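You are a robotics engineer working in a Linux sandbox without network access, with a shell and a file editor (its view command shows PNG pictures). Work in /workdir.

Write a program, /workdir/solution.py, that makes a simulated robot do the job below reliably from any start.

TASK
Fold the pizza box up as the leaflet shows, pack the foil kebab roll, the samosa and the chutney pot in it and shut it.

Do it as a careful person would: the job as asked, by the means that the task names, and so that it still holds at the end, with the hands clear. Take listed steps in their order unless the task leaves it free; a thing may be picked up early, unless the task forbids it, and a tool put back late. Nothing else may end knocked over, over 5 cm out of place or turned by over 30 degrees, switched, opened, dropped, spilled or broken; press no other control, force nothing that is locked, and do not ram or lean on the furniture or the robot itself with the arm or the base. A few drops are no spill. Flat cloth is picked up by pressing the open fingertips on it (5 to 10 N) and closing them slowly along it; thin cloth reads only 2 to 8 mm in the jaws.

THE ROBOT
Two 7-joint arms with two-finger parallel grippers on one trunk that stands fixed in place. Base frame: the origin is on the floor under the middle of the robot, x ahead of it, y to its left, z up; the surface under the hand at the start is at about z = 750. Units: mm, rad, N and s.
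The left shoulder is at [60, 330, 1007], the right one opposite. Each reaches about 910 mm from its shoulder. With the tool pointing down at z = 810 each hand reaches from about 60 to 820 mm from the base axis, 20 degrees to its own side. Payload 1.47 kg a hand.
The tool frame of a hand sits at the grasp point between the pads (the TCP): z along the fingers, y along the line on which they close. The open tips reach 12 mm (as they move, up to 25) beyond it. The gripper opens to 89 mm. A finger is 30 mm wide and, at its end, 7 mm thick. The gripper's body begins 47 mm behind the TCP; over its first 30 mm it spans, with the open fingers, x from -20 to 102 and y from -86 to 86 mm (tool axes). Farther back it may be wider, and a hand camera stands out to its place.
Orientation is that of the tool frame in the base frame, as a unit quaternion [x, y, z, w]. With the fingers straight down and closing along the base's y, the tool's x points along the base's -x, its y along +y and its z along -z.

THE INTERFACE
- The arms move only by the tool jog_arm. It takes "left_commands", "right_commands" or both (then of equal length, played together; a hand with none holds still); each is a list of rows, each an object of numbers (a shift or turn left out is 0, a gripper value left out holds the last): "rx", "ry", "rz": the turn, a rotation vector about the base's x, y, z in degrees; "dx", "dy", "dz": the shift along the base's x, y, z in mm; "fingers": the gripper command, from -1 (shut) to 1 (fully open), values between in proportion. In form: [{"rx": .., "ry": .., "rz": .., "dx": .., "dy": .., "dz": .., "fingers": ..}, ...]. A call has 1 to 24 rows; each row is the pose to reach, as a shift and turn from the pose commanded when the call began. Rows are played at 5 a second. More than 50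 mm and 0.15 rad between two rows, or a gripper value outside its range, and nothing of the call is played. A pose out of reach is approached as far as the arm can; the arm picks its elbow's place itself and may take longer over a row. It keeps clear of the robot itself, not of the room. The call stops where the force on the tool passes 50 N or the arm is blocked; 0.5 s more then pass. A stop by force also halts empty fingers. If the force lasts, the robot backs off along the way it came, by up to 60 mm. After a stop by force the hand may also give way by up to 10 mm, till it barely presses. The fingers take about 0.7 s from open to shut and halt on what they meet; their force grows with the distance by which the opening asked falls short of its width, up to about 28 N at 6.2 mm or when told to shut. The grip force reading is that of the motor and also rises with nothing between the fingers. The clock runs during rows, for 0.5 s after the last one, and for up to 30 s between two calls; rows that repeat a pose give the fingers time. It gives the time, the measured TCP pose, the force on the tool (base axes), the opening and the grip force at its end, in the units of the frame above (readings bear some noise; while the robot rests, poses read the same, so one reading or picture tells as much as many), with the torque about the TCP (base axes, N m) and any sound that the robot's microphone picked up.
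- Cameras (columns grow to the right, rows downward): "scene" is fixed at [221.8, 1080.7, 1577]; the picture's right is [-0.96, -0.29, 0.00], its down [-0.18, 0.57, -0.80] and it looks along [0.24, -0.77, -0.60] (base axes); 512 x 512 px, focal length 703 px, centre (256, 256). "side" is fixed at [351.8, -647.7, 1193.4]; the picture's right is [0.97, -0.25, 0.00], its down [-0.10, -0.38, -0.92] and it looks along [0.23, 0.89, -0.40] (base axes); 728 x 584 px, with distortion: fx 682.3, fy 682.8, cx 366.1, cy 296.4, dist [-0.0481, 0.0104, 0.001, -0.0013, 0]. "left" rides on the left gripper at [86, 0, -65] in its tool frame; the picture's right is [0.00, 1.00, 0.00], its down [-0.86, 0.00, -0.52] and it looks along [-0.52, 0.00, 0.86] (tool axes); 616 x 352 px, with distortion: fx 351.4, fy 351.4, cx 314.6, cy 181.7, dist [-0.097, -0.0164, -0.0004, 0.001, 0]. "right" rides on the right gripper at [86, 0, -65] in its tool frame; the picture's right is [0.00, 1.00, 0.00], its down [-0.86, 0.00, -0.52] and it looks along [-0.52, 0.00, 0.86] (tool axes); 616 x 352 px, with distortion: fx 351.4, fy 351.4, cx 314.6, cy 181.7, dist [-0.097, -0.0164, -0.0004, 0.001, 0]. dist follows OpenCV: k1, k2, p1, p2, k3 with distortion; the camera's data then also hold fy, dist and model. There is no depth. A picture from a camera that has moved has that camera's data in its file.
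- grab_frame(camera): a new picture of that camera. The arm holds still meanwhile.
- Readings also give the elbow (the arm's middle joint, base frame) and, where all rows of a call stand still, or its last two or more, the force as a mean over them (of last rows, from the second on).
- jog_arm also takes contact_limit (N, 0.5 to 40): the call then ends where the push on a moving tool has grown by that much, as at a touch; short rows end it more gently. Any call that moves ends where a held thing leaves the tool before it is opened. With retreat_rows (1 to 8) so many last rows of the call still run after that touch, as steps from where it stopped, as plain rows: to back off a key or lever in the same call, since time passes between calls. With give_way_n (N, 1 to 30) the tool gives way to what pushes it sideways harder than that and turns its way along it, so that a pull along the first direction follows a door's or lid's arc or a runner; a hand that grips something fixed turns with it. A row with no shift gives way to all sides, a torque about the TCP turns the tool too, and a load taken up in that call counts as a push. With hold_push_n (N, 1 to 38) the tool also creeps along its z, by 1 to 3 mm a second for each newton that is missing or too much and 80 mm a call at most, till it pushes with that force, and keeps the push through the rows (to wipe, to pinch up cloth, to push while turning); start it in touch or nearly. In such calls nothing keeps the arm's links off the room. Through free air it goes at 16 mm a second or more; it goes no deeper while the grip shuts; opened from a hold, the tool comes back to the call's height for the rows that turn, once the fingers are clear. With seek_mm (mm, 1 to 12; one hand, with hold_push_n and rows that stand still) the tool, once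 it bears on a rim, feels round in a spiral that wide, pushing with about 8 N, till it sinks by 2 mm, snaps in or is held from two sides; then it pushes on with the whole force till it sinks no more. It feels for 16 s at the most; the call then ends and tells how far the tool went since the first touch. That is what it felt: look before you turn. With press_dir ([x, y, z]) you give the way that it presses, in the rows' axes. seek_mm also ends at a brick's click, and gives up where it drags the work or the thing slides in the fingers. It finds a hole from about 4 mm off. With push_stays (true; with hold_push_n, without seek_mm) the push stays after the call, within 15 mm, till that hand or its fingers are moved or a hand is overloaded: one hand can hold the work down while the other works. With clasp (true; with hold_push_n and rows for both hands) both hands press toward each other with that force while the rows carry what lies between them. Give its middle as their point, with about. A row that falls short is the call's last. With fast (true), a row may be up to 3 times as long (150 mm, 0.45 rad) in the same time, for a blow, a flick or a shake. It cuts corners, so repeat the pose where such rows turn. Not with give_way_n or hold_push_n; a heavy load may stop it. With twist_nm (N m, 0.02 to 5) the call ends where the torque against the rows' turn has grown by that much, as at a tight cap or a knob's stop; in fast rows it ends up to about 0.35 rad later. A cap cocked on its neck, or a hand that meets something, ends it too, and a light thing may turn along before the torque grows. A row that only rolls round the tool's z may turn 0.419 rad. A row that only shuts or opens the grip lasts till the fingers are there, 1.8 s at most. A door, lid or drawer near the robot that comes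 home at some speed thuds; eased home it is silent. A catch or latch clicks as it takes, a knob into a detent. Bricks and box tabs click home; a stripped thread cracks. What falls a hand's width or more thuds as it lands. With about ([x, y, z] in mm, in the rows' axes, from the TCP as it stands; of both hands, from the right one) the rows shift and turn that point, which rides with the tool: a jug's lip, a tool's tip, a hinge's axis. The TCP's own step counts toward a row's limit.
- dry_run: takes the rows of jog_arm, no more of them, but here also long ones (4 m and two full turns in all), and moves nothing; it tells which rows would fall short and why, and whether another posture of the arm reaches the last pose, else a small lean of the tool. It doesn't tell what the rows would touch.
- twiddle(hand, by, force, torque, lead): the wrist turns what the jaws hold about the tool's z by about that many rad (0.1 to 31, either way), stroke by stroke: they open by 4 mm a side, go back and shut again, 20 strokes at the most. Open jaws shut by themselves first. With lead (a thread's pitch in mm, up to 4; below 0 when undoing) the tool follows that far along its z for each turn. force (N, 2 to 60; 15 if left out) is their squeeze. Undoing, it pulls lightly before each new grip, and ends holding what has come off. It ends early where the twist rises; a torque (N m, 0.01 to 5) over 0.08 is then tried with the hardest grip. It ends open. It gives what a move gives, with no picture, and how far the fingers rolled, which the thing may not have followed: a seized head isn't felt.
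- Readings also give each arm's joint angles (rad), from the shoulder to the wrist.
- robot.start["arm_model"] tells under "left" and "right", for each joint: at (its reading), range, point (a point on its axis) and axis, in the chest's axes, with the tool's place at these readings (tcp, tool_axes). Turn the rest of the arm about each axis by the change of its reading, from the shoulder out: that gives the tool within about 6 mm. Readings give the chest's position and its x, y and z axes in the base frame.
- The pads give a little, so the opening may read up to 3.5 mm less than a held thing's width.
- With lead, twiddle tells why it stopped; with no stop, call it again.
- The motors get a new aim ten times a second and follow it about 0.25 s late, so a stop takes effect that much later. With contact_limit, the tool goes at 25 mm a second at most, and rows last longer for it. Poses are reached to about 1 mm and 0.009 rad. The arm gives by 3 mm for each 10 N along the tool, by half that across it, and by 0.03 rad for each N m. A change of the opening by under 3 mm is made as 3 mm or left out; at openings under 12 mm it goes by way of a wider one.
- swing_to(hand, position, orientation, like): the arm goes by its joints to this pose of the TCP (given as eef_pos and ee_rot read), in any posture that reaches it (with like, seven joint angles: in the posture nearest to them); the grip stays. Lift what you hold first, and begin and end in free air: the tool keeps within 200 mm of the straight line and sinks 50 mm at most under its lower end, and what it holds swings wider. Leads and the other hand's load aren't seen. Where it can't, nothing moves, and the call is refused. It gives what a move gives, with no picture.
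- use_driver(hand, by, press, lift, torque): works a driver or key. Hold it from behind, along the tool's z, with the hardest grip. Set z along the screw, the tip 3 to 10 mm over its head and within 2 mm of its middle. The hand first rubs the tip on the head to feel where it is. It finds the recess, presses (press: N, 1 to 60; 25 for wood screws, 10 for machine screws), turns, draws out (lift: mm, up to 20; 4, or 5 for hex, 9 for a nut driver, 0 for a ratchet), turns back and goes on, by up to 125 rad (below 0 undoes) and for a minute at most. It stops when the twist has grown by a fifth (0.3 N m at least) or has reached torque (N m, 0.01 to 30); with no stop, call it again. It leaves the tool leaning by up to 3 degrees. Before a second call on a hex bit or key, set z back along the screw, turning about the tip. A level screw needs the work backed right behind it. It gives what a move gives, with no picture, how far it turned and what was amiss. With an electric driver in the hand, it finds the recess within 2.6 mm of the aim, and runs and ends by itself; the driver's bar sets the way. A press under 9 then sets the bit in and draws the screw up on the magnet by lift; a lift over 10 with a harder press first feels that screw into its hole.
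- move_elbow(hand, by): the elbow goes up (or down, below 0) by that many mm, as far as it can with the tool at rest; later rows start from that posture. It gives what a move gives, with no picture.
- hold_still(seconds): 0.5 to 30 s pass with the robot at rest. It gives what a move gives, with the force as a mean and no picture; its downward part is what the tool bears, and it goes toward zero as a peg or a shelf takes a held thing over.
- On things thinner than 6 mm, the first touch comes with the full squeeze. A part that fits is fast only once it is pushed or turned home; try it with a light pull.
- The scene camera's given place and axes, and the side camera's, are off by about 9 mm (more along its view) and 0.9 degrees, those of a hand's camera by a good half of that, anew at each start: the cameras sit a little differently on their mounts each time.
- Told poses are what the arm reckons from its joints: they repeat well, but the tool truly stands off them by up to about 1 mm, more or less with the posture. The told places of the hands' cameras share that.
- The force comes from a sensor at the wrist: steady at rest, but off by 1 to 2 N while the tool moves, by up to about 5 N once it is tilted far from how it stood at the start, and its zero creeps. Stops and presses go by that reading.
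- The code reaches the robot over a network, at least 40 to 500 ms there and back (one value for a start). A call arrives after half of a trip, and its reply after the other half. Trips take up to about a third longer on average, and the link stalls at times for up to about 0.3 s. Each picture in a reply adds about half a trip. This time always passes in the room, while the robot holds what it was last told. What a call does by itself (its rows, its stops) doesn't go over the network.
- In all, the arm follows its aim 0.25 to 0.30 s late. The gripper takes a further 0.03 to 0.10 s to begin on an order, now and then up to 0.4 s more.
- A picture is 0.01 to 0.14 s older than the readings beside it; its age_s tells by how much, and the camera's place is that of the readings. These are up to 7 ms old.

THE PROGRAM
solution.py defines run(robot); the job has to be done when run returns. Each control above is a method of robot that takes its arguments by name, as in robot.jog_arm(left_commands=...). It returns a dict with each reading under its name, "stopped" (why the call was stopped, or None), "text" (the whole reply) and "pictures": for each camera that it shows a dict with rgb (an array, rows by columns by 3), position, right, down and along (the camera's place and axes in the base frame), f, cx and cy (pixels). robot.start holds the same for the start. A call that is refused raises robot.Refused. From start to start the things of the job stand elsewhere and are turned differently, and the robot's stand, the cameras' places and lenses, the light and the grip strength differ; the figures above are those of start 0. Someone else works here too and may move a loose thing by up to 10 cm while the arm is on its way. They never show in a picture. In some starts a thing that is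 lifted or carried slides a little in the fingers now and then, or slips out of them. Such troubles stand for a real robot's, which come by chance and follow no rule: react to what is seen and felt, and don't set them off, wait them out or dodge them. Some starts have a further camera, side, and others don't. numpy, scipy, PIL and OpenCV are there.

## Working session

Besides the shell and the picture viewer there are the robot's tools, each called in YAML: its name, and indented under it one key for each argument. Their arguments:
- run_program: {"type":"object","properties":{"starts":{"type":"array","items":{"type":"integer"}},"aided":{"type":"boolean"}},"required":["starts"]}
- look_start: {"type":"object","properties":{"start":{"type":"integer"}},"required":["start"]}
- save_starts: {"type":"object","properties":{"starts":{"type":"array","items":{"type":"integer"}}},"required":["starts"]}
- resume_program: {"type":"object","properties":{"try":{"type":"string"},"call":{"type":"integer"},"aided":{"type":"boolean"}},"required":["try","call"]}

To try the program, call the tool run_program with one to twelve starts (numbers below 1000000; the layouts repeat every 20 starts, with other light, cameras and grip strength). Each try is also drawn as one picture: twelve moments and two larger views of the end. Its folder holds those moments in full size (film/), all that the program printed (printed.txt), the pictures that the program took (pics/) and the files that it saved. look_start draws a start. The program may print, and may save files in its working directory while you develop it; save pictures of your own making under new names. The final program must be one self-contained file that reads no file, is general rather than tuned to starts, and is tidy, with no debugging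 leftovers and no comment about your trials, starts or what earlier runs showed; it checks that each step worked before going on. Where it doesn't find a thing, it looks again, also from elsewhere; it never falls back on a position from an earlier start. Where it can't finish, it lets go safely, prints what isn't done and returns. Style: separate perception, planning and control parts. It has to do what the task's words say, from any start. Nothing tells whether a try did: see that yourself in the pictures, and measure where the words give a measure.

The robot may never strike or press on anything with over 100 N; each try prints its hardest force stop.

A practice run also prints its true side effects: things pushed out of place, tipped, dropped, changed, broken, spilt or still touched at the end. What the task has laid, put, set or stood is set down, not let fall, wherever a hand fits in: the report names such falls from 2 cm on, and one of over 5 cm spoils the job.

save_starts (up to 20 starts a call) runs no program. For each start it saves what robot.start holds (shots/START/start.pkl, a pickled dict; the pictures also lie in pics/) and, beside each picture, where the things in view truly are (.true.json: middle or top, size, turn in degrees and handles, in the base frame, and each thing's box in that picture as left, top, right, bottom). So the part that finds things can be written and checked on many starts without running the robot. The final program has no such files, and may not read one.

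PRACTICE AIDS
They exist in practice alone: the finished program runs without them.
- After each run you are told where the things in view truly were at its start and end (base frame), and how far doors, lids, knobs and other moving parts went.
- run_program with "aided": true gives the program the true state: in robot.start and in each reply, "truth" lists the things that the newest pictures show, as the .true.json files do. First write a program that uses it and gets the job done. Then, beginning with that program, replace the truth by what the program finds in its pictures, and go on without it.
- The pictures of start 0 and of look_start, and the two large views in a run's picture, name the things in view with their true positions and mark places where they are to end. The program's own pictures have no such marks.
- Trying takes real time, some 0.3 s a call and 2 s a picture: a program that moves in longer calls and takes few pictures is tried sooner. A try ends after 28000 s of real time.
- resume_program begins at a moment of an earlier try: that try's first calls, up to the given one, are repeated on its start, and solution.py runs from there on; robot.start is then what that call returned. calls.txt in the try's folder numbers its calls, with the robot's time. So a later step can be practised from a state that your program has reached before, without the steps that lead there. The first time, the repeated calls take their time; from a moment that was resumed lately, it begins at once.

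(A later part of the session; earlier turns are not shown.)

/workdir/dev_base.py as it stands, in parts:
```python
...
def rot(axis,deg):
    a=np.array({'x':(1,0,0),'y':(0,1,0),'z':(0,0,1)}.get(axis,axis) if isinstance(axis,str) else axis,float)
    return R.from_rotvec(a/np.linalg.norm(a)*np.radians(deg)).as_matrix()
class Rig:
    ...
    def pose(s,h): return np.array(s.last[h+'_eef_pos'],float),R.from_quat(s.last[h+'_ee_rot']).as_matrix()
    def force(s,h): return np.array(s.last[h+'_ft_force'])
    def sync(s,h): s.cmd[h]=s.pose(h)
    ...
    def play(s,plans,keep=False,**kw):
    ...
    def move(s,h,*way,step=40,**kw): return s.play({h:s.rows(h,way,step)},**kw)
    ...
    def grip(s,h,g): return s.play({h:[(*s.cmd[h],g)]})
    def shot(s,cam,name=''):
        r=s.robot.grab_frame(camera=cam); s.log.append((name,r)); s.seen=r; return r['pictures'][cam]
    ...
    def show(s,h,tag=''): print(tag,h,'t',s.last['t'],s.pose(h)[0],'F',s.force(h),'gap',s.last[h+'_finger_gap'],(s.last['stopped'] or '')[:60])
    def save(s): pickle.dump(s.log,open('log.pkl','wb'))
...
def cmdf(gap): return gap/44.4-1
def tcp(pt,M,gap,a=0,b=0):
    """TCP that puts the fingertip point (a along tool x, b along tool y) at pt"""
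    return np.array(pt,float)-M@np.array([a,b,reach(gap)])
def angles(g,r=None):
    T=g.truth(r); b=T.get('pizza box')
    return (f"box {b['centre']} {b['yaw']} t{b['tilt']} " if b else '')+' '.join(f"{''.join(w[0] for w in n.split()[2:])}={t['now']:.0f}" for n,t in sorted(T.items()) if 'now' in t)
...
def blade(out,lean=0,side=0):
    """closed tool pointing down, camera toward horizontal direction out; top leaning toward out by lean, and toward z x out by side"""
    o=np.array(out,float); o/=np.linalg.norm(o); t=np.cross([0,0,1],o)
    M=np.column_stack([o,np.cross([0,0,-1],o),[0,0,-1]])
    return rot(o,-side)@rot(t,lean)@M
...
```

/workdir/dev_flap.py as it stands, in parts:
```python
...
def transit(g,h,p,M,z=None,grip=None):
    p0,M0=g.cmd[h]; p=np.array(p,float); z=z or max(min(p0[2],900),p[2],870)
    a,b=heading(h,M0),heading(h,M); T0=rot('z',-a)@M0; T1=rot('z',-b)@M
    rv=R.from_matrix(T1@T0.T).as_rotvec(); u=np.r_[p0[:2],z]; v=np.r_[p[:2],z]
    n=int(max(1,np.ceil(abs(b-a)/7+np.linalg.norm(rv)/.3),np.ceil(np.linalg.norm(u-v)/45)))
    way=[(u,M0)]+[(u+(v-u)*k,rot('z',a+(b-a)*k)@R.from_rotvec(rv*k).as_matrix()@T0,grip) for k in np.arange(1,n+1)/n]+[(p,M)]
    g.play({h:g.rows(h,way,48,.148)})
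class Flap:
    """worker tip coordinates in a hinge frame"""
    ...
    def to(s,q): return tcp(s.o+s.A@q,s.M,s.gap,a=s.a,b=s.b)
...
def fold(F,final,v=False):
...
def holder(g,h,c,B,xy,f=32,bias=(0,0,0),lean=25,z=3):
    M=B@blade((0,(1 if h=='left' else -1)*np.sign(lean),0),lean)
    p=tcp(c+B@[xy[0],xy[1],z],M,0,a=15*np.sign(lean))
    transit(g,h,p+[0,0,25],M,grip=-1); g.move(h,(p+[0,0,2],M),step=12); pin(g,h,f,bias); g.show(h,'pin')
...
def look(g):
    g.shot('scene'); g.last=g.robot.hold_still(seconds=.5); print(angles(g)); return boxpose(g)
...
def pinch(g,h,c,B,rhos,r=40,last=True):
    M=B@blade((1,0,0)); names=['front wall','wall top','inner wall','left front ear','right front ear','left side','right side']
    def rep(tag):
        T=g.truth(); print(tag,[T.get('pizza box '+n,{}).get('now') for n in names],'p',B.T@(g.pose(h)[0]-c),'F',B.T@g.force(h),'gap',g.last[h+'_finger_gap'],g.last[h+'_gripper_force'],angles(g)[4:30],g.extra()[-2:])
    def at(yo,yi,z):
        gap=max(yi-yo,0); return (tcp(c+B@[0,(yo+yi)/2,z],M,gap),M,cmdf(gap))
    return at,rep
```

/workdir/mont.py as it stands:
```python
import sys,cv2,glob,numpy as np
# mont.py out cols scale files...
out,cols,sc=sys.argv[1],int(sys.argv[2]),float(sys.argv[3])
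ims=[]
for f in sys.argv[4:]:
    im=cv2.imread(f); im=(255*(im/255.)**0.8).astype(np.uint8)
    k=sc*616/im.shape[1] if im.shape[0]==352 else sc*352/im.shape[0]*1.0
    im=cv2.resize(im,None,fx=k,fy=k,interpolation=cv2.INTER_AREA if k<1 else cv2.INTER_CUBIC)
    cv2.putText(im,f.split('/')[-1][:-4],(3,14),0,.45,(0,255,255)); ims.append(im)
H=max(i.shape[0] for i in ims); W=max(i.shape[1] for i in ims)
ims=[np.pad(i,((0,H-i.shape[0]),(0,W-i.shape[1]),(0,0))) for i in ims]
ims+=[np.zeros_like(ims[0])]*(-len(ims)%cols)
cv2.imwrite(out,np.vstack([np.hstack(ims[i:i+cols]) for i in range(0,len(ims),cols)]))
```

```bash
cd /workdir && cat > exp.py <<'EOF'
def run(robot):
    g=Rig(robot); h='right'
    c,B=np.array([456,147.5,750.]),rot('z',-1)
    at,rep=pinch(g,h,c,B,None)
    rep('start')
    p,M=g.pose(h)
    for i in range(5):
        g.move(h,(g.cmd[h][0]+[0,0,3],M)); rep(i)
    g.shot('side'); g.shot('scene'); g.shot('left')
    g.grip(h,cmdf(30)); rep('open'); g.move(h,(g.cmd[h][0]+[0,0,50],M)); rep('up')
    g.shot('side'); g.shot('scene'); g.shot('left')
    g.save()
EOF
cat dev_base.py dev_flap.py exp.py > solution.py; tail -16 runs/030_start0/calls.txt | tr '\n' ';'
```

```text
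148 304.1 s jog_arm;149 305.4 s jog_arm;150 309.0 s jog_arm;151 310.3 s jog_arm;152 311.6 s jog_arm;153 312.8 s jog_arm;154 314.3 s jog_arm;155 315.4 s jog_arm;156 316.7 s jog_arm;157 318.5 s jog_arm;158 320.1 s jog_arm;159 321.1 s jog_arm;160 322.2 s jog_arm;161 322.5 s grab_frame;162 323.1 s grab_frame;163 323.6 s grab_frame;
```

resume_program:
  try: "030_start0"
  call: 160
  aided: true

```text
start 0: the program ran to its end; ended at 334 s after 13 calls; force stops 0; side effects: pizza box is still touched; pizza box inner is still touched; picture: runs/031_start0/film.png
truly, at the start (base frame, mm): pizza box middle [503.0, 51.0, 751.0], turned 15.0 degrees; foil kebab roll middle [725.0, 146.0, 764.0], turned -95.0 degrees; pizza box inside top [503.0, 52.0, 753.0], turned 15.0 degrees; samosa middle [682.0, 258.0, 764.0], turned 103.0 degrees; chutney pot middle [718.0, -86.0, 764.0], turned -30.0 degrees; toothpick holder middle [429.0, -161.0, 764.0], turned -46.0 degrees; holder cap middle [405.0, -184.0, 764.0], turned -49.0 degrees; pizza box left front ear middle [421.0, -98.0, 751.0], turned to -0.0 degrees (shut 90.0, open 0.0); pizza box inner wall middle [551.0, -126.0, 751.0], turned to -0.0 degrees (shut 90.0, open 0.0); pizza box wall top middle [543.0, -97.0, 751.0], turned to -0.0 degrees (shut 90.0, open 0.0); pizza box front wall middle [535.0, -68.0, 751.0], turned to -0.0 degrees (shut 90.0, open 0.0); curry plate middle [446.0, -317.0, 764.0], turned -50.0 degrees; peach saucer middle [595.0, -195.0, 761.0], turned -90.0 degrees; jug lid middle [632.0, -402.0, 970.0], turned 28.0 degrees; pizza box left side middle [389.0, 20.0, 751.0], turned to 0.0 degrees (shut 90.0, open 0.0); pizza box left lid wing middle [336.0,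 259.0, 751.0], turned to 0.0 degrees (shut 90.0, open 0.0)
truly, at the end (base frame, mm): pizza box middle [456.0, 147.0, 751.0], turned -1.0 degrees; foil kebab roll middle [725.0, 146.0, 764.0], turned -95.0 degrees; pizza box inside top [456.0, 149.0, 753.0], turned -1.0 degrees; samosa middle [682.0, 258.0, 764.0], turned 103.0 degrees; chutney pot middle [718.0, -86.0, 764.0], turned -30.0 degrees; pizza box inner wall middle [454.0, 47.0, 812.0], turned to 41.0 degrees (shut 90.0, open 0.0); pizza box wall top middle [454.0, 22.0, 798.0], turned to 60.3 degrees (shut 90.0, open 0.0); pizza box front wall middle [454.0, 35.0, 773.0], turned to 55.2 degrees (shut 90.0, open 0.0); pizza box left side middle [364.0, 148.0, 778.0], turned to 88.0 degrees (shut 90.0, open 0.0); pizza box left front ear middle [391.0, 53.0, 779.0], turned to 86.2 degrees (shut 90.0, open 0.0); pizza box right front ear middle [517.0, 51.0, 778.0], turned to 87.7 degrees (shut 90.0, open 0.0); pizza box right side middle [547.0, 145.0, 778.0], turned to 90.1 degrees (shut 90.0, open 0.0); pizza box left back ear middle [394.0, 243.0, 779.0], turned to 85.5 degrees (shut 90.0, open 0.0); pizza box right back ear middle [520.0, 241.0, 778.0], turned to 85.7 degrees (shut 90.0, open 0.0); pizza box back wall middle [458.0, 270.0, 752.0], turned to 0.2 degrees (shut 90.0, open 0.0); toothpick holder middle [429.0, -161.0, 764.0], turned -46.0 degrees
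truly, parts that move: pizza box left front ear turns from 90 (shut) to 0 (open) degrees: -0 at the start, -0 to 97.2 on the way, 86.2 at the end; pizza box inner wall turns from 90 (shut) to 0 (open) degrees: -0 at the start, -0 to 67.4 on the way, 41 at the end; pizza box wall top turns from 90 (shut) to 0 (open) degrees: -0 at the start, -0 to 97.8 on the way, 60.3 at the end; pizza box front wall turns from 90 (shut) to 0 (open) degrees: -0 at the start, -0 to 90.9 on the way, 55.2 at the end; pizza box left side turns from 90 (shut) to 0 (open) degrees: 0 at the start, 0 to 90.2 on the way, 88 at the end; pizza box left lid wing turns from 90 (shut) to 0 (open) degrees: 0 at the start, 0 to 0.1 on the way, 0.1 at the end; pizza box right front ear turns from 90 (shut) to 0 (open) degrees: 98.3 at the start, 87.7 to 98.3 on the way, 87.7 at the end; pizza box right side turns from 90 (shut) to 0 (open) degrees: 85.9 at the start, 85.8 to 90.2 on the way, 90.1 at the end
start [88.9, 96.2, 63.9, 89.6, 89.6, 90.2, 90.2] p [  0.1 -88.3  49. ] F [-4.4  2.3 24.3] gap 20.1 23.2 [457.0, 148.0, 751.0] -1.0 []
0 [88.9, 95.9, 64.3, 89.6, 89.6, 90.2, 90.2] p [  0.1 -88.3  49. ] F [-1.9  4.7 18.4] gap 20.1 23.6 [457.0, 148.0, 751.0] -1.0 []
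1 [88.9, 95.6, 64.8, 89.6, 89.6, 90.2, 90.2] p [  0.1 -88.3  49. ] F [-0.3  7.1 12.9] gap 20.1 23.4 [457.0, 148.0, 751.0] -1.0 []
2 [88.9, 95.1, 65.4, 89.6, 89.6, 90.2, 90.2] p [  0.1 -88.4  49. ] F [3.  9.5 7. ] gap 20.1 23.0 [457.0, 148.0, 751.0] -1.0 []
3 [88.9, 94.7, 66.0, 89.6, 89.6, 90.2, 90.2] p [  0.  -88.6  49.1] F [ 4.5 11.7  1.1] gap 19.5 22.7 [457.0, 148.0, 751.0] -1.0 []
4 [88.9, 94.2, 66.6, 89.6, 89.6, 90.2, 90.2] p [ -0.8 -89.6  49.1] F [ 4.4 11.2 -0.1] gap 19.5 22.5 [456.0, 147.0, 751.0] -1.0 []
open [88.3, 88.8, 62.0, None, None, 90.1, 90.2] p [ -2.  -89.6  50.1] F [-1.4  1.9  2.3] gap 30.3 0.8 [456.0, 147.0, 751.0] -1.0 []
SHORT right [453.6  57.9 849.1] [453.9  49.6 847.8] []
up [55.3, 60.5, 41.0, None, None, 88.1, 90.1] p [ -0.4 -97.9  97.8] F [ 0.  -0.4  0. ] gap 30.0 0.1 [456.0, 147.0, 751.0] -1.0 []
```

```bash
cd /workdir && ls runs/031_start0/pics runs/030_start0/pics; python3 - <<'EOF'
import cv2,glob,numpy as np
fs=sorted(glob.glob('runs/031_start0/pics/*.png'))
fs=[f for f in fs if '000_' not in f]
print(fs)
ims=[cv2.imread(f) for f in fs]
EOF
python3 mont.py v/a.png 3 1.2 $(ls runs/031_start0/pics/*.png | grep -v 000_ | tail -6)
```

```text
runs/030_start0/pics:
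199_side.json
199_side.png
200_scene.json
200_scene.png
201_left.json
201_left.png

runs/031_start0/pics:
206_side.json
206_side.png
207_scene.json
207_scene.png
208_left.json
208_left.png
211_side.json
211_side.png
212_scene.json
212_scene.png
213_left.json
213_left.png
['runs/031_start0/pics/206_side.png', 'runs/031_start0/pics/207_scene.png', 'runs/031_start0/pics/208_left.png', 'runs/031_start0/pics/211_side.png', 'runs/031_start0/pics/212_scene.png', 'runs/031_start0/pics/213_left.png']
```

View /workdir/v/a.png

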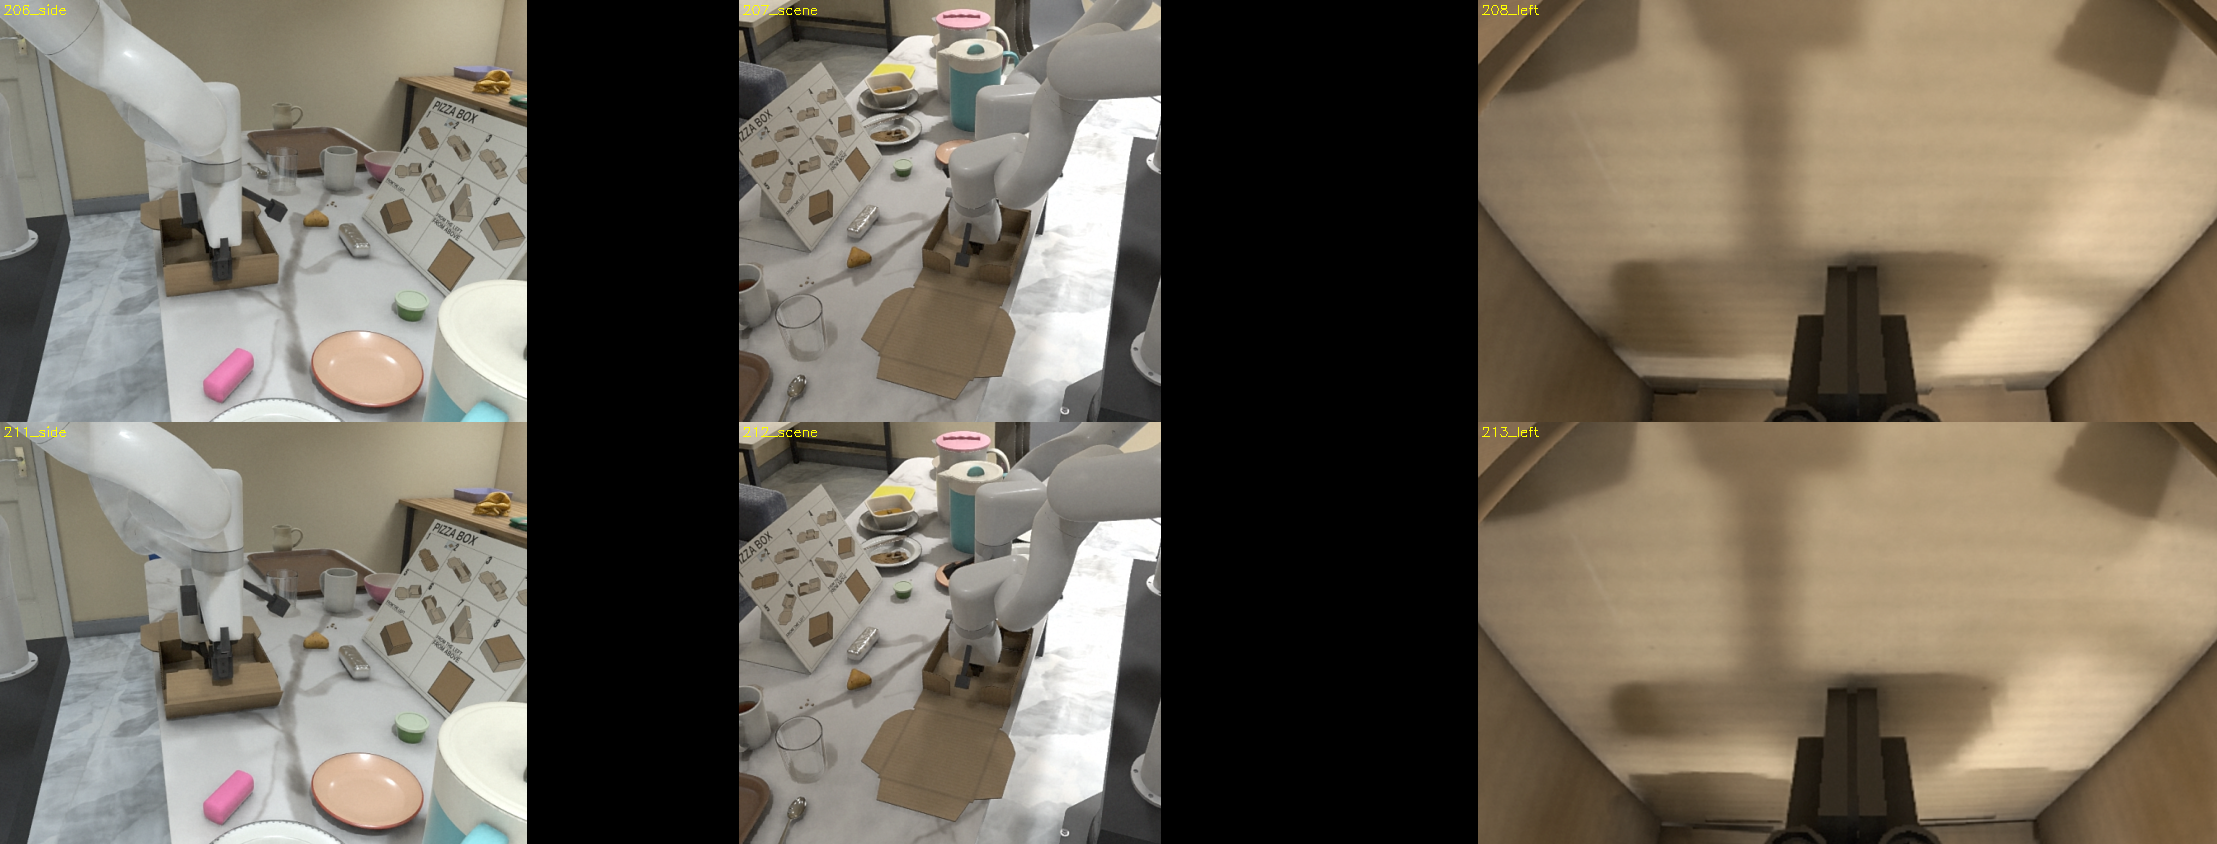

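```bash
cd /workdir && cat > exp.py <<'EOF'
def run(robot):
    g=Rig(robot); h='right'
    c,B=np.array([456,147.5,750.]),rot('z',-1)
    at,rep=pinch(g,h,c,B,None)
    rep('start')
    def relax(fz=2):
        f=g.force(h); g.play({h:[(g.cmd[h][0]+(f-[0,0,fz])/[4,4,3],g.cmd[h][1],-1)]},keep=True)
    for i in range(3): relax(); rep('relax')
    for a in (4,4,4,-4,-4,-4):
        p,M=g.cmd[h]; gap=g.last[h+'_finger_gap']; piv=p+M[:,2]*25-B[:,1]*gap/2; Q=rot(B[:,0],a)
        g.play({h:[(piv+Q@(p-piv),Q@M,-1)]},keep=True); rep(a); relax(); rep('  ')
    g.shot('side'); g.shot('scene'); g.shot('left')
    g.save()
EOF
cat dev_base.py dev_flap.py exp.py > solution.py
```

```text
(no output)
```

resume_program:
  try: "030_start0"
  call: 160
  aided: true

```text
start 0: the program ran to its end; ended at 341 s after 18 calls; force stops 0; side effects: pizza box is still touched; pizza box front is still touched; pizza box inner is still touched; picture: runs/032_start0/film.png
truly, at the start (base frame, mm): pizza box middle [503.0, 51.0, 751.0], turned 15.0 degrees; foil kebab roll middle [725.0, 146.0, 764.0], turned -95.0 degrees; pizza box inside top [503.0, 52.0, 753.0], turned 15.0 degrees; samosa middle [682.0, 258.0, 764.0], turned 103.0 degrees; chutney pot middle [718.0, -86.0, 764.0], turned -30.0 degrees; toothpick holder middle [429.0, -161.0, 764.0], turned -46.0 degrees; holder cap middle [405.0, -184.0, 764.0], turned -49.0 degrees; pizza box left front ear middle [421.0, -98.0, 751.0], turned to -0.0 degrees (shut 90.0, open 0.0); pizza box inner wall middle [551.0, -126.0, 751.0], turned to -0.0 degrees (shut 90.0, open 0.0); pizza box wall top middle [543.0, -97.0, 751.0], turned to -0.0 degrees (shut 90.0, open 0.0); pizza box front wall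 middle [535.0, -68.0, 751.0], turned to -0.0 degrees (shut 90.0, open 0.0); curry plate middle [446.0, -317.0, 764.0], turned -50.0 degrees; peach saucer middle [595.0, -195.0, 761.0], turned -90.0 degrees; jug lid middle [632.0, -402.0, 970.0], turned 28.0 degrees; pizza box left side middle [389.0, 20.0, 751.0], turned to 0.0 degrees (shut 90.0, open 0.0); pizza box left lid wing middle [336.0, 259.0, 751.0], turned to 0.0 degrees (shut 90.0, open 0.0)
truly, at the end (base frame, mm): pizza box middle [457.0, 148.0, 751.0], turned -1.0 degrees; foil kebab roll middle [725.0, 146.0, 764.0], turned -95.0 degrees; pizza box inside top [457.0, 150.0, 753.0], turned -1.0 degrees; samosa middle [682.0, 258.0, 764.0], turned 103.0 degrees; chutney pot middle [718.0, -86.0, 764.0], turned -30.0 degrees; pizza box wall top middle [456.0, 55.0, 806.0], turned to 71.0 degrees (shut 90.0, open 0.0); pizza box inner wall middle [456.0, 58.0, 780.0], turned to 109.1 degrees (shut 90.0, open 0.0); pizza box front wall middle [456.0, 52.0, 778.0], turned to 90.4 degrees (shut 90.0, open 0.0); pizza box left front ear middle [393.0, 56.0, 779.0], turned to 89.9 degrees (shut 90.0, open 0.0); pizza box right front ear middle [518.0, 54.0, 778.0], turned to 89.9 degrees (shut 90.0, open 0.0); pizza box left side middle [364.0, 149.0, 778.0], turned to 88.4 degrees (shut 90.0, open 0.0); pizza box right side middle [548.0, 147.0, 778.0], turned to 90.2 degrees (shut 90.0, open 0.0); pizza box left back ear middle [395.0, 244.0, 779.0], turned to 85.4 degrees (shut 90.0, open 0.0); pizza box right back ear middle [520.0, 243.0, 778.0], turned to 85.7 degrees (shut 90.0, open 0.0); pizza box back wall middle [458.0, 271.0, 751.0], turned to 0.1 degrees (shut 90.0, open 0.0); toothpick holder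 middle [429.0, -161.0, 764.0], turned -46.0 degrees
truly, parts that move: pizza box left front ear turns from 90 (shut) to 0 (open) degrees: -0 at the start, -0 to 89.9 on the way, 89.9 at the end; pizza box inner wall turns from 90 (shut) to 0 (open) degrees: -0 at the start, -0 to 109.3 on the way, 109.1 at the end; pizza box wall top turns from 90 (shut) to 0 (open) degrees: -0 at the start, -0 to 96.2 on the way, 71 at the end; pizza box front wall turns from 90 (shut) to 0 (open) degrees: -0 at the start, -0 to 90.4 on the way, 90.4 at the end; pizza box left side turns from 90 (shut) to 0 (open) degrees: 0 at the start, 0 to 90.2 on the way, 88.4 at the end; pizza box left lid wing turns from 90 (shut) to 0 (open) degrees: 0 at the start, 0 to 0 on the way, 0 at the end; pizza box right front ear turns from 90 (shut) to 0 (open) degrees: 89.6 at the start, 89.5 to 89.9 on the way, 89.9 at the end; pizza box right side turns from 90 (shut) to 0 (open) degrees: 90.2 at the start, 90.2 to 90.2 on the way, 90.2 at the end
start [88.9, 96.2, 63.9, None, 89.6, 90.2, 90.2] p [  0.1 -88.3  49. ] F [-4.4  2.3 24.3] gap 20.1 23.2 [457.0, 148.0, 751.0] -1.0 []
relax [88.9, 95.9, 64.4, None, 89.6, 90.2, 90.2] p [  0.1 -88.3  49. ] F [3.2 7.6 9.9] gap 20.1 23.7 [457.0, 148.0, 751.0] -1.0 []
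relax [88.9, 95.5, 64.9, None, 89.6, 90.2, 90.2] p [  0.1 -88.3  49.1] F [2.8 5.8 6.4] gap 20.1 22.9 [457.0, 148.0, 751.0] -1.0 []
relax [88.9, 95.2, 65.3, None, 89.6, 90.2, 90.2] p [  0.1 -88.3  49.1] F [0.4 3.6 4.7] gap 20.1 23.0 [457.0, 148.0, 751.0] -1.0 []
4 [88.8, 85.0, 80.1, None, 89.5, 90.1, 90.2] p [  0.4 -91.2  49.5] F [1.3 4.3 6.2] gap 17.7 27.6 [457.0, 148.0, 751.0] -1.0 []
   [88.8, 83.8, 81.9, None, 89.5, 90.1, 90.2] p [  0.4 -91.3  49.6] F [0.1 2.1 4.2] gap 17.1 27.6 [457.0, 148.0, 751.0] -1.0 []
4 [89.0, 75.9, 94.1, None, 89.6, 90.0, 90.2] p [  0.1 -93.7  50.3] F [0.9 1.4 4.9] gap 14.7 25.0 [457.0, 148.0, 751.0] -1.0 []
   [89.1, 74.9, 96.0, None, 89.6, 90.0, 90.2] p [  0.1 -93.9  50.3] F [0.2 0.9 4.4] gap 14.4 23.6 [457.0, 148.0, 751.0] -1.0 []
4 [89.2, 72.3, 100.1, None, 89.6, 90.0, 90.2] p [  0.3 -95.4  49.8] F [1.3 2.8 2.1] gap 14.1 23.4 [457.0, 148.0, 751.0] -1.0 []
   [89.2, 72.5, 100.0, None, 89.6, 90.0, 90.2] p [  0.3 -95.5  49.7] F [-1.7  0.8  4.1] gap 14.1 22.6 [457.0, 148.0, 751.0] -1.0 []
-4 [89.3, 72.6, 99.9, None, 89.6, 90.0, 90.2] p [  0.2 -94.3  49.7] F [-2.4 -1.3  5.7] gap 13.5 21.2 [457.0, 148.0, 751.0] -1.0 []
   [89.3, 72.0, 101.1, None, 89.6, 90.0, 90.2] p [  0.2 -94.4  49.7] F [ 0.3  2.7 -0.2] gap 13.2 20.4 [457.0, 148.0, 751.0] -1.0 []
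-4 [89.4, 71.8, 101.6, None, 89.6, 90.0, 90.2] p [  0.2 -93.   50.1] F [-1.9  0.8  3.4] gap 12.9 19.9 [457.0, 148.0, 751.0] -1.0 []
   [89.4, 71.6, 102.0, None, 89.6, 90.0, 90.2] p [  0.2 -93.   50.1] F [-0.   0.3  2.8] gap 12.9 19.7 [457.0, 148.0, 751.0] -1.0 []
-4 [89.9, 70.6, 103.1, None, 89.6, 89.9, 90.2] p [ -0.  -91.3  50.4] F [ 0.3 -0.2  2.8] gap 12.9 19.5 [457.0, 148.0, 751.0] -1.0 []
   [90.0, 70.1, 103.9, None, 89.6, 89.9, 90.2] p [ -0.  -91.3  50.4] F [0.  0.  1.9] gap 12.9 20.3 [457.0, 148.0, 751.0] -1.0 []
```

```bash
cd /workdir && tail -19 runs/032_start0/calls.txt | tr '\n' ';'; cat > exp.py <<'EOF'
def run(robot):
    g=Rig(robot); h='right'
    c,B=np.array([456,147.5,750.]),rot('z',-1)
    at,rep=pinch(g,h,c,B,None)
    rep('start')
    def relax(fz=2):
        f=g.force(h); g.play({h:[(g.cmd[h][0]+(f-[0,0,fz])/[4,4,3],g.cmd[h][1],-1)]},keep=True)
    g.last=robot.hold_still(seconds=2); rep('wait')
    for a in (-4,-4,-4,4,4,4):
        p,M=g.cmd[h]; gap=g.last[h+'_finger_gap']; piv=p+M[:,2]*25+B[:,1]*gap/2; Q=rot(B[:,0],a)
        g.play({h:[(piv+Q@(p-piv),Q@M,-1)]},keep=True); rep(a); relax(6); rep('  ')
    g.shot('left')
    g.grip(h,cmdf(25)); rep('open'); g.move(h,(g.cmd[h][0]+[0,0,50],None)); rep('up')
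    g.shot('side'); g.shot('scene'); g.shot('left')
    g.save()
EOF
cat dev_base.py dev_flap.py exp.py > solution.py
```

```text
160 322.2 s jog_arm;161 323.2 s jog_arm;162 324.4 s jog_arm;163 325.4 s jog_arm;164 327.4 s jog_arm;165 328.4 s jog_arm;166 329.5 s jog_arm;167 330.6 s jog_arm;168 331.6 s jog_arm;169 332.7 s jog_arm;170 333.8 s jog_arm;171 334.9 s jog_arm;172 335.9 s jog_arm;173 337.1 s jog_arm;174 338.2 s jog_arm;175 339.3 s jog_arm;176 339.6 s grab_frame;177 340.1 s grab_frame;178 340.6 s grab_frame;
```

resume_program:
  try: "032_start0"
  call: 175
  aided: true

```text
start 0: the program ran to its end; ended at 360 s after 19 calls; force stops 0; side effects: pizza box is still touched; picture: runs/033_start0/film.png
truly, at the start (base frame, mm): pizza box middle [503.0, 51.0, 751.0], turned 15.0 degrees; foil kebab roll middle [725.0, 146.0, 764.0], turned -95.0 degrees; pizza box inside top [503.0, 52.0, 753.0], turned 15.0 degrees; samosa middle [682.0, 258.0, 764.0], turned 103.0 degrees; chutney pot middle [718.0, -86.0, 764.0], turned -30.0 degrees; toothpick holder middle [429.0, -161.0, 764.0], turned -46.0 degrees; holder cap middle [405.0, -184.0, 764.0], turned -49.0 degrees; pizza box left front ear middle [421.0, -98.0, 751.0], turned to -0.0 degrees (shut 90.0, open 0.0); pizza box inner wall middle [551.0, -126.0, 751.0], turned to -0.0 degrees (shut 90.0, open 0.0); pizza box wall top middle [543.0, -97.0, 751.0], turned to -0.0 degrees (shut 90.0, open 0.0); pizza box front wall middle [535.0, -68.0, 751.0], turned to -0.0 degrees (shut 90.0, open 0.0); curry plate middle [446.0, -317.0, 764.0], turned -50.0 degrees; peach saucer middle [595.0, -195.0, 761.0], turned -90.0 degrees; jug lid middle [632.0, -402.0, 970.0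], turned 28.0 degrees; pizza box left side middle [389.0, 20.0, 751.0], turned to 0.0 degrees (shut 90.0, open 0.0); pizza box left lid wing middle [336.0, 259.0, 751.0], turned to 0.0 degrees (shut 90.0, open 0.0)
truly, at the end (base frame, mm): pizza box middle [457.0, 148.0, 751.0], turned -1.0 degrees; foil kebab roll middle [725.0, 146.0, 764.0], turned -95.0 degrees; pizza box inside top [457.0, 150.0, 753.0], turned -1.0 degrees; samosa middle [682.0, 258.0, 764.0], turned 103.0 degrees; chutney pot middle [718.0, -86.0, 764.0], turned -30.0 degrees; pizza box wall top middle [455.0, 55.0, 805.0], turned to 79.5 degrees (shut 90.0, open 0.0); pizza box inner wall middle [456.0, 58.0, 780.0], turned to 99.6 degrees (shut 90.0, open 0.0); pizza box front wall middle [455.0, 51.0, 778.0], turned to 89.6 degrees (shut 90.0, open 0.0); pizza box left side middle [365.0, 149.0, 778.0], turned to 88.8 degrees (shut 90.0, open 0.0); pizza box left front ear middle [393.0, 56.0, 779.0], turned to 89.6 degrees (shut 90.0, open 0.0); pizza box right front ear middle [518.0, 54.0, 778.0], turned to 89.6 degrees (shut 90.0, open 0.0); pizza box right side middle [548.0, 147.0, 778.0], turned to 90.2 degrees (shut 90.0, open 0.0); pizza box left back ear middle [395.0, 244.0, 779.0], turned to 85.4 degrees (shut 90.0, open 0.0); pizza box right back ear middle [520.0, 243.0, 778.0], turned to 85.7 degrees (shut 90.0, open 0.0); pizza box back wall middle [458.0, 271.0, 751.0], turned to 0.1 degrees (shut 90.0, open 0.0); pizza box lid middle [460.0, 389.0, 752.0], turned to -0.1 degrees (shut 90.0, open 0.0)
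truly, parts that move: pizza box left front ear turns from 90 (shut) to 0 (open) degrees: -0 at the start, -0 to 89.6 on the way, 89.6 at the end; pizza box inner wall turns from 90 (shut) to 0 (open) degrees: -0 at the start, -0 to 108.9 on the way, 99.6 at the end; pizza box wall top turns from 90 (shut) to 0 (open) degrees: -0 at the start, -0 to 96.2 on the way, 79.5 at the end; pizza box front wall turns from 90 (shut) to 0 (open) degrees: -0 at the start, -0 to 90.5 on the way, 89.6 at the end; pizza box left side turns from 90 (shut) to 0 (open) degrees: 0 at the start, 0 to 90.2 on the way, 88.8 at the end; pizza box left lid wing turns from 90 (shut) to 0 (open) degrees: 0 at the start, 0 to 0 on the way, 0 at the end; pizza box right front ear turns from 90 (shut) to 0 (open) degrees: 89.6 at the start, 89.5 to 90 on the way, 89.6 at the end; pizza box right side turns from 90 (shut) to 0 (open) degrees: 90.2 at the start, 90.2 to 90.2 on the way, 90.2 at the end
start [90.0, 70.1, 103.9, None, 89.6, 89.9, 90.2] p [  0.1 -91.5  50.5] F [0.  0.  1.9] gap 12.9 19.9 [457.0, 148.0, 751.0] -1.0 []
wait [90.4, 71.3, 108.9, None, 89.9, 88.4, 90.2] p [  0.3 -92.5  50.5] F [-2.2 -3.7  4.8] gap 9.6 27.8 [457.0, 148.0, 751.0] -1.0 []
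-4 [90.5, 74.9, 105.4, None, 90.0, 88.5, 90.2] p [  0.4 -91.7  50.2] F [-2.  -6.4  3.9] gap 10.8 27.6 [457.0, 148.0, 751.0] -1.0 []
   [90.5, 74.9, 105.3, None, 90.0, 88.5, 90.2] p [  0.4 -91.7  50.2] F [-0.1 -3.1  3.5] gap 10.8 28.0 [457.0, 148.0, 751.0] -1.0 []
-4 [90.5, 79.4, 100.9, None, 90.0, 88.7, 90.2] p [  0.5 -91.2  49.8] F [ 0.5 -4.5  2.9] gap 12.3 28.1 [457.0, 148.0, 751.0] -1.0 ['heard: click, click']
   [90.5, 79.5, 100.9, None, 90.0, 88.7, 90.2] p [  0.5 -91.2  49.8] F [ 0.4 -2.8  3.7] gap 12.9 27.8 [457.0, 148.0, 751.0] -1.0 []
-4 [90.5, 79.7, 100.7, None, 90.0, 88.8, 90.2] p [  0.1 -90.5  50. ] F [-0.7 -5.9  4. ] gap 14.4 27.8 [457.0, 148.0, 751.0] -1.0 []
   [90.5, 79.7, 100.7, None, 90.0, 88.8, 90.2] p [  0.1 -90.4  50. ] F [ 2.  -2.4  3. ] gap 14.7 28.2 [457.0, 148.0, 751.0] -1.0 []
4 [90.5, 79.5, 100.8, None, 90.0, 88.8, 90.2] p [  0.1 -90.9  50. ] F [ 0.7 -1.3  4.8] gap 12.9 28.4 [457.0, 148.0, 751.0] -1.0 []
   [90.5, 79.5, 100.9, None, 90.0, 88.8, 90.2] p [  0.1 -90.9  50. ] F [ 0.1 -2.2  5.7] gap 12.9 28.7 [457.0, 148.0, 751.0] -1.0 []
4 [90.5, 79.5, 100.9, None, 90.0, 88.8, 90.2] p [  0.3 -91.7  50. ] F [1.7 1.2 3. ] gap 10.8 28.2 [457.0, 148.0, 751.0] -1.0 []
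   [90.5, 79.5, 100.9, None, 90.0, 88.8, 90.2] p [  0.3 -91.7  50. ] F [ 0.3 -0.3  5.9] gap 10.8 27.9 [457.0, 148.0, 751.0] -1.0 []
4 [89.9, 79.5, 100.9, None, 89.6, 88.8, 90.2] p [  0.1 -92.9  49.7] F [1.7 2.2 5.7] gap 9.6 27.7 [457.0, 148.0, 751.0] -1.0 []
   [90.0, 79.5, 100.9, None, 89.6, 88.8, 90.2] p [  0.1 -92.9  49.7] F [-1.2  1.3  5.9] gap 9.6 27.6 [457.0, 148.0, 751.0] -1.0 []
open [89.6, 79.5, 99.6, 89.6, 89.6, 88.8, 90.2] p [  0.3 -93.1  49.4] F [ 0.  -0.1  0.2] gap 25.5 0.0 [457.0, 148.0, 751.0] -1.0 []
up [89.6, 79.5, 99.6, 89.6, 89.6, 88.8, 90.2] p [  0.4 -96.   95.3] F [-0.1 -0.2 -0.4] gap 25.5 0.0 [457.0, 148.0, 751.0] -1.0 []
```

```bash
cd /workdir
tail -20 runs/033_start0/calls.txt | tr '\n' ';'; cat > exp.py <<'EOF'
def run(robot):
    g=Rig(robot); h='right'
    c,B=np.array([457,148,750.]),rot('z',-1)
    g.move('left',(g.cmd['left'][0]+[0,0,40],None)); g.sync('left'); g.move('left',(g.cmd['left'][0]+[0,0,80],None)); g.show('left')
    transit(g,'left',(450,380,900),blade((0,1,0)))
    g.move(h,(g.cmd[h][0]+[0,-108,0],rot('z',1)@g.cmd[h][1]),step=15); g.show(h); print(angles(g))
    g.grip(h,cmdf(30)); g.move(h,(g.cmd[h][0]+[0,0,45],None)); g.grip(h,-1)
    c,B=look(g)
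    M=B@blade((1,0,0)); g.move(h,(tcp(c+B@[0,-90,60],M,0),M))
    for z in (56,52,48,44):
        g.play({h:[(tcp(c+B@[0,-90,z],M,0),M,-1)]*2},keep=True); g.show(h,z); print(angles(g))
    g.move(h,(tcp(c+B@[0,-90,100],M,0),M))
    c,B=look(g)
    holder(g,'right',c,B,(-15,245),bias=0.15*B[:,0])
    F=Flap(g,'left',c+B@[87,260,0],B[:,0],46.5,B@blade((1,0,0)),'right lid wing')
    transit(g,'left',F.to([53,0,20]),F.M)
    g.shot('left')
    fold(F,158,v=True)
    g.shot('scene')
    g.save()
EOF
cat dev_base.py dev_flap.py exp.py > solution.py
```

```text
175 339.3 s jog_arm;176 342.1 s hold_still;177 343.2 s jog_arm;178 344.2 s jog_arm;179 345.4 s jog_arm;180 346.4 s jog_arm;181 347.6 s jog_arm;182 348.7 s jog_arm;183 349.8 s jog_arm;184 350.8 s jog_arm;185 351.9 s jog_arm;186 352.9 s jog_arm;187 354.0 s jog_arm;188 355.1 s jog_arm;189 355.4 s grab_frame;190 357.2 s jog_arm;191 358.5 s jog_arm;192 358.9 s grab_frame;193 359.4 s grab_frame;194 360.0 s grab_frame;
```

resume_program:
  try: "033_start0"
  call: 188
  aided: true

```text
start 0: the program ran to its end; ended at 430 s after 44 calls; force stops 0; side effects: pizza box lid is still touched; picture: runs/034_start0/film.png
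truly, at the start (base frame, mm): pizza box middle [503.0, 51.0, 751.0], turned 15.0 degrees; foil kebab roll middle [725.0, 146.0, 764.0], turned -95.0 degrees; pizza box inside top [503.0, 52.0, 753.0], turned 15.0 degrees; samosa middle [682.0, 258.0, 764.0], turned 103.0 degrees; chutney pot middle [718.0, -86.0, 764.0], turned -30.0 degrees; toothpick holder middle [429.0, -161.0, 764.0], turned -46.0 degrees; holder cap middle [405.0, -184.0, 764.0], turned -49.0 degrees; pizza box left front ear middle [421.0, -98.0, 751.0], turned to -0.0 degrees (shut 90.0, open 0.0); pizza box inner wall middle [551.0, -126.0, 751.0], turned to -0.0 degrees (shut 90.0, open 0.0); pizza box wall top middle [543.0, -97.0, 751.0], turned to -0.0 degrees (shut 90.0, open 0.0); pizza box front wall middle [535.0, -68.0, 751.0], turned to -0.0 degrees (shut 90.0, open 0.0); curry plate middle [446.0, -317.0, 764.0], turned -50.0 degrees; peach saucer middle [595.0, -195.0, 761.0], turned -90.0 degrees; jug lid middle [632.0, -402.0, 970.0], turned 28.0 degrees; pizza box left side middle [389.0, 20.0, 751.0], turned to 0.0 degrees (shut 90.0, open 0.0); pizza box left lid wing middle [336.0, 259.0, 751.0], turned to 0.0 degrees (shut 90.0, open 0.0)
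truly, at the end (base frame, mm): pizza box middle [457.0, 41.0, 752.0], turned 0.0 degrees; foil kebab roll middle [725.0, 146.0, 764.0], turned -95.0 degrees; pizza box inside top [457.0, 43.0, 753.0], turned 0.0 degrees; samosa middle [682.0, 258.0, 764.0], turned 103.0 degrees; chutney pot middle [718.0, -86.0, 764.0], turned -30.0 degrees; pizza box lid middle [458.0, 283.0, 751.0], turned to 0.1 degrees (shut 90.0, open 0.0); pizza box right lid wing middle [566.0, 286.0, 753.0], turned to 3.3 degrees (shut 90.0, open 0.0); pizza box left lid wing middle [350.0, 287.0, 752.0], turned to 0.2 degrees (shut 90.0, open 0.0); pizza box lid flap middle [459.0, 396.0, 751.0], turned to 0.1 degrees (shut 90.0, open 0.0); pizza box back wall middle [458.0, 165.0, 751.0], turned to -0.1 degrees (shut 90.0, open 0.0); pizza box left back ear middle [395.0, 137.0, 778.0], turned to 85.3 degrees (shut 90.0, open 0.0); pizza box right back ear middle [520.0, 136.0, 778.0], turned to 85.6 degrees (shut 90.0, open 0.0); tumbler middle [680.0, 495.0, 796.0], turned -90.0 degrees; pizza box left side middle [365.0, 42.0, 778.0], turned to 89.4 degrees (shut 90.0, open 0.0); pizza box right side middle [549.0, 41.0, 778.0], turned to 90.1 degrees (shut 90.0, open 0.0); mug middle [815.0, 475.0, 797.0], turned 110.0 degrees
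truly, parts that move: pizza box left front ear turns from 90 (shut) to 0 (open) degrees: -0 at the start, -0 to 90.5 on the way, 89.6 at the end; pizza box inner wall turns from 90 (shut) to 0 (open) degrees: -0 at the start, -0 to 108.9 on the way, 88.2 at the end; pizza box wall top turns from 90 (shut) to 0 (open) degrees: -0 at the start, -0 to 91.1 on the way, 91.1 at the end; pizza box front wall turns from 90 (shut) to 0 (open) degrees: -0 at the start, -0 to 90.6 on the way, 89.5 at the end; pizza box left side turns from 90 (shut) to 0 (open) degrees: 0 at the start, 0 to 89.9 on the way, 89.4 at the end; pizza box left lid wing turns from 90 (shut) to 0 (open) degrees: 0 at the start, 0 to 0.2 on the way, 0.2 at the end; pizza box right front ear turns from 90 (shut) to 0 (open) degrees: 89.6 at the start, 89.6 to 90.3 on the way, 89.6 at the end; pizza box right side turns from 90 (shut) to 0 (open) degrees: 90.2 at the start, 90.1 to 90.2 on the way, 90.1 at the end
w=90 iw=95 lfe=90 ls=89 l=-0 lf=0 rfe=90 rs=90 wt=84
48 right t 373.5 [457.9 -50.1 830.2] F [-9.2 -5.4 24. ] gap 0.0 
box [457.0, 41.0, 751.0] 0.0 t0 fw=90 iw=91 lfe=90 ls=89 l=-0 lf=0 rfe=90 rs=90 wt=88
44 right t 374.8 [458.  -50.  829.9] F [-12.5  -7.7  31.7] gap 0.0 
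box [457.0, 41.0, 751.0] 0.0 t0 fw=91 iw=89 lfe=90 ls=89 l=-0 lf=0 rfe=90 rs=90 wt=91
box [457.0, 41.0, 752.0] 0.0 t0 fw=90 iw=88 lfe=90 ls=89 l=0 lf=0 rfe=90 rs=90 wt=91
pin right t 386.6 [444.5 285.9 781.1] F [-2.4  3.7 30.4] gap 0.0 
touch ang [0.1] cmd [52.5  0.  -1. ] tip [54.  -1.1  1. ] F [ 0.2 -0.4  0. ] [457.0, 41.0, 752.0] 0.0 t 394.2
in ang [0.6] cmd [43.5  0.   0.3] tip [44.8 -0.5  1.8] F [ 1.4 -0.4  0.3] [457.0, 41.0, 752.0] 0.0 t 395.8
load ang [4.9] cmd [36.9 -0.1  0.3] tip [44.  -0.7  5.6] F [11.3 -0.3 -0.8] [457.0, 41.0, 752.0] 0.0 t 397.3
load ang [5.9] cmd [34.7 -0.2  0.3] tip [43.9 -0.4  6.5] F [14.5  0.4 -0.7] [457.0, 41.0, 752.0] 0.0 t 398.4
9 ang [7.5] cmd [33.3 -0.1  1.2] tip [43.2 -0.7  7.8] F [16.3 -0.3 -0.8] [457.0, 41.0, 752.0] 0.0 t 399.4
18 ang [16.8] cmd [31.2 -0.2  8. ] tip [41.7 -0.5 14.7] F [16.9  0.2 -0.7] [457.0, 41.0, 752.0] 0.0 t 400.9
26 ang [2.9] cmd [28.3 -0.1 13.8] tip [29.7 -1.7 15.4] F [ 0.2 -0.3  0.1] [457.0, 41.0, 752.0] 0.0 t 402.2
33 ang [2.9] cmd [16.1 -0.2 21.6] tip [17.4 -1.1 23.1] F [ 0.3 -0.2  0. ] [457.0, 41.0, 752.0] 0.0 t 404.0
back ang [2.9] cmd [18.6 -0.3 11.5] tip [19.7 -1.1 13.3] F [ 0.2 -0.3  0.1] [457.0, 41.0, 752.0] 0.0 t 405.5
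seat ang [5.3] cmd [39.9  0.   1.8] tip [44.2 -1.2  5.3] F [ 5.4 -1.3  0. ] [457.0, 41.0, 752.0] 0.0 t 408.3
60 ang [3.3] cmd [18.   0.  30.8] tip [18.5 -1.1 32.8] F [ 0.1 -0.4  0.1] [457.0, 41.0, 751.0] 0.0 t 411.0
135 ang [3.3] cmd [-29.4   0.   30.8] tip [-28.7  -1.3  32.3] F [ 0.3 -0.3  0.2] [457.0, 41.0, 751.0] 0.0 t 413.7
132 ang [3.3] cmd [-33.3  -0.1  26.9] tip [-32.2  -1.1  28.9] F [ 0.3 -0.3  0.1] [457.0, 41.0, 751.0] 0.0 t 415.0
139 ang [3.3] cmd [-36.6  -0.2  22.5] tip [-36.4  -0.9  23.7] F [ 0.2 -0.3 -0.1] [457.0, 41.0, 751.0] 0.0 t 416.3
148 ang [3.3] cmd [-39.1  -0.3  17.5] tip [-38.   -0.9  19.1] F [ 0.3 -0.4  0.1] [457.0, 41.0, 751.0] 0.0 t 417.7
155 ang [3.3] cmd [-40.3  -0.4  14.9] tip [-39.4  -1.4  16.3] F [ 0.1 -0.3  0.2] [457.0, 41.0, 751.0] 0.0 t 418.8
held 159.9 ang [3.3] cmd [-40.3  -0.4  14.9] tip [-39.3  -1.4  16.5] F [ 0.2 -0.3  0.2] [457.0, 41.0, 751.0] 0.0 t 422.2
   free ang [3.3] cmd [ 9.1  0.  39.6] tip [10.  -1.  41.4] F [ 0.4 -0.3  0.1] [457.0, 41.0, 751.0] 0.0 t 427.3
```

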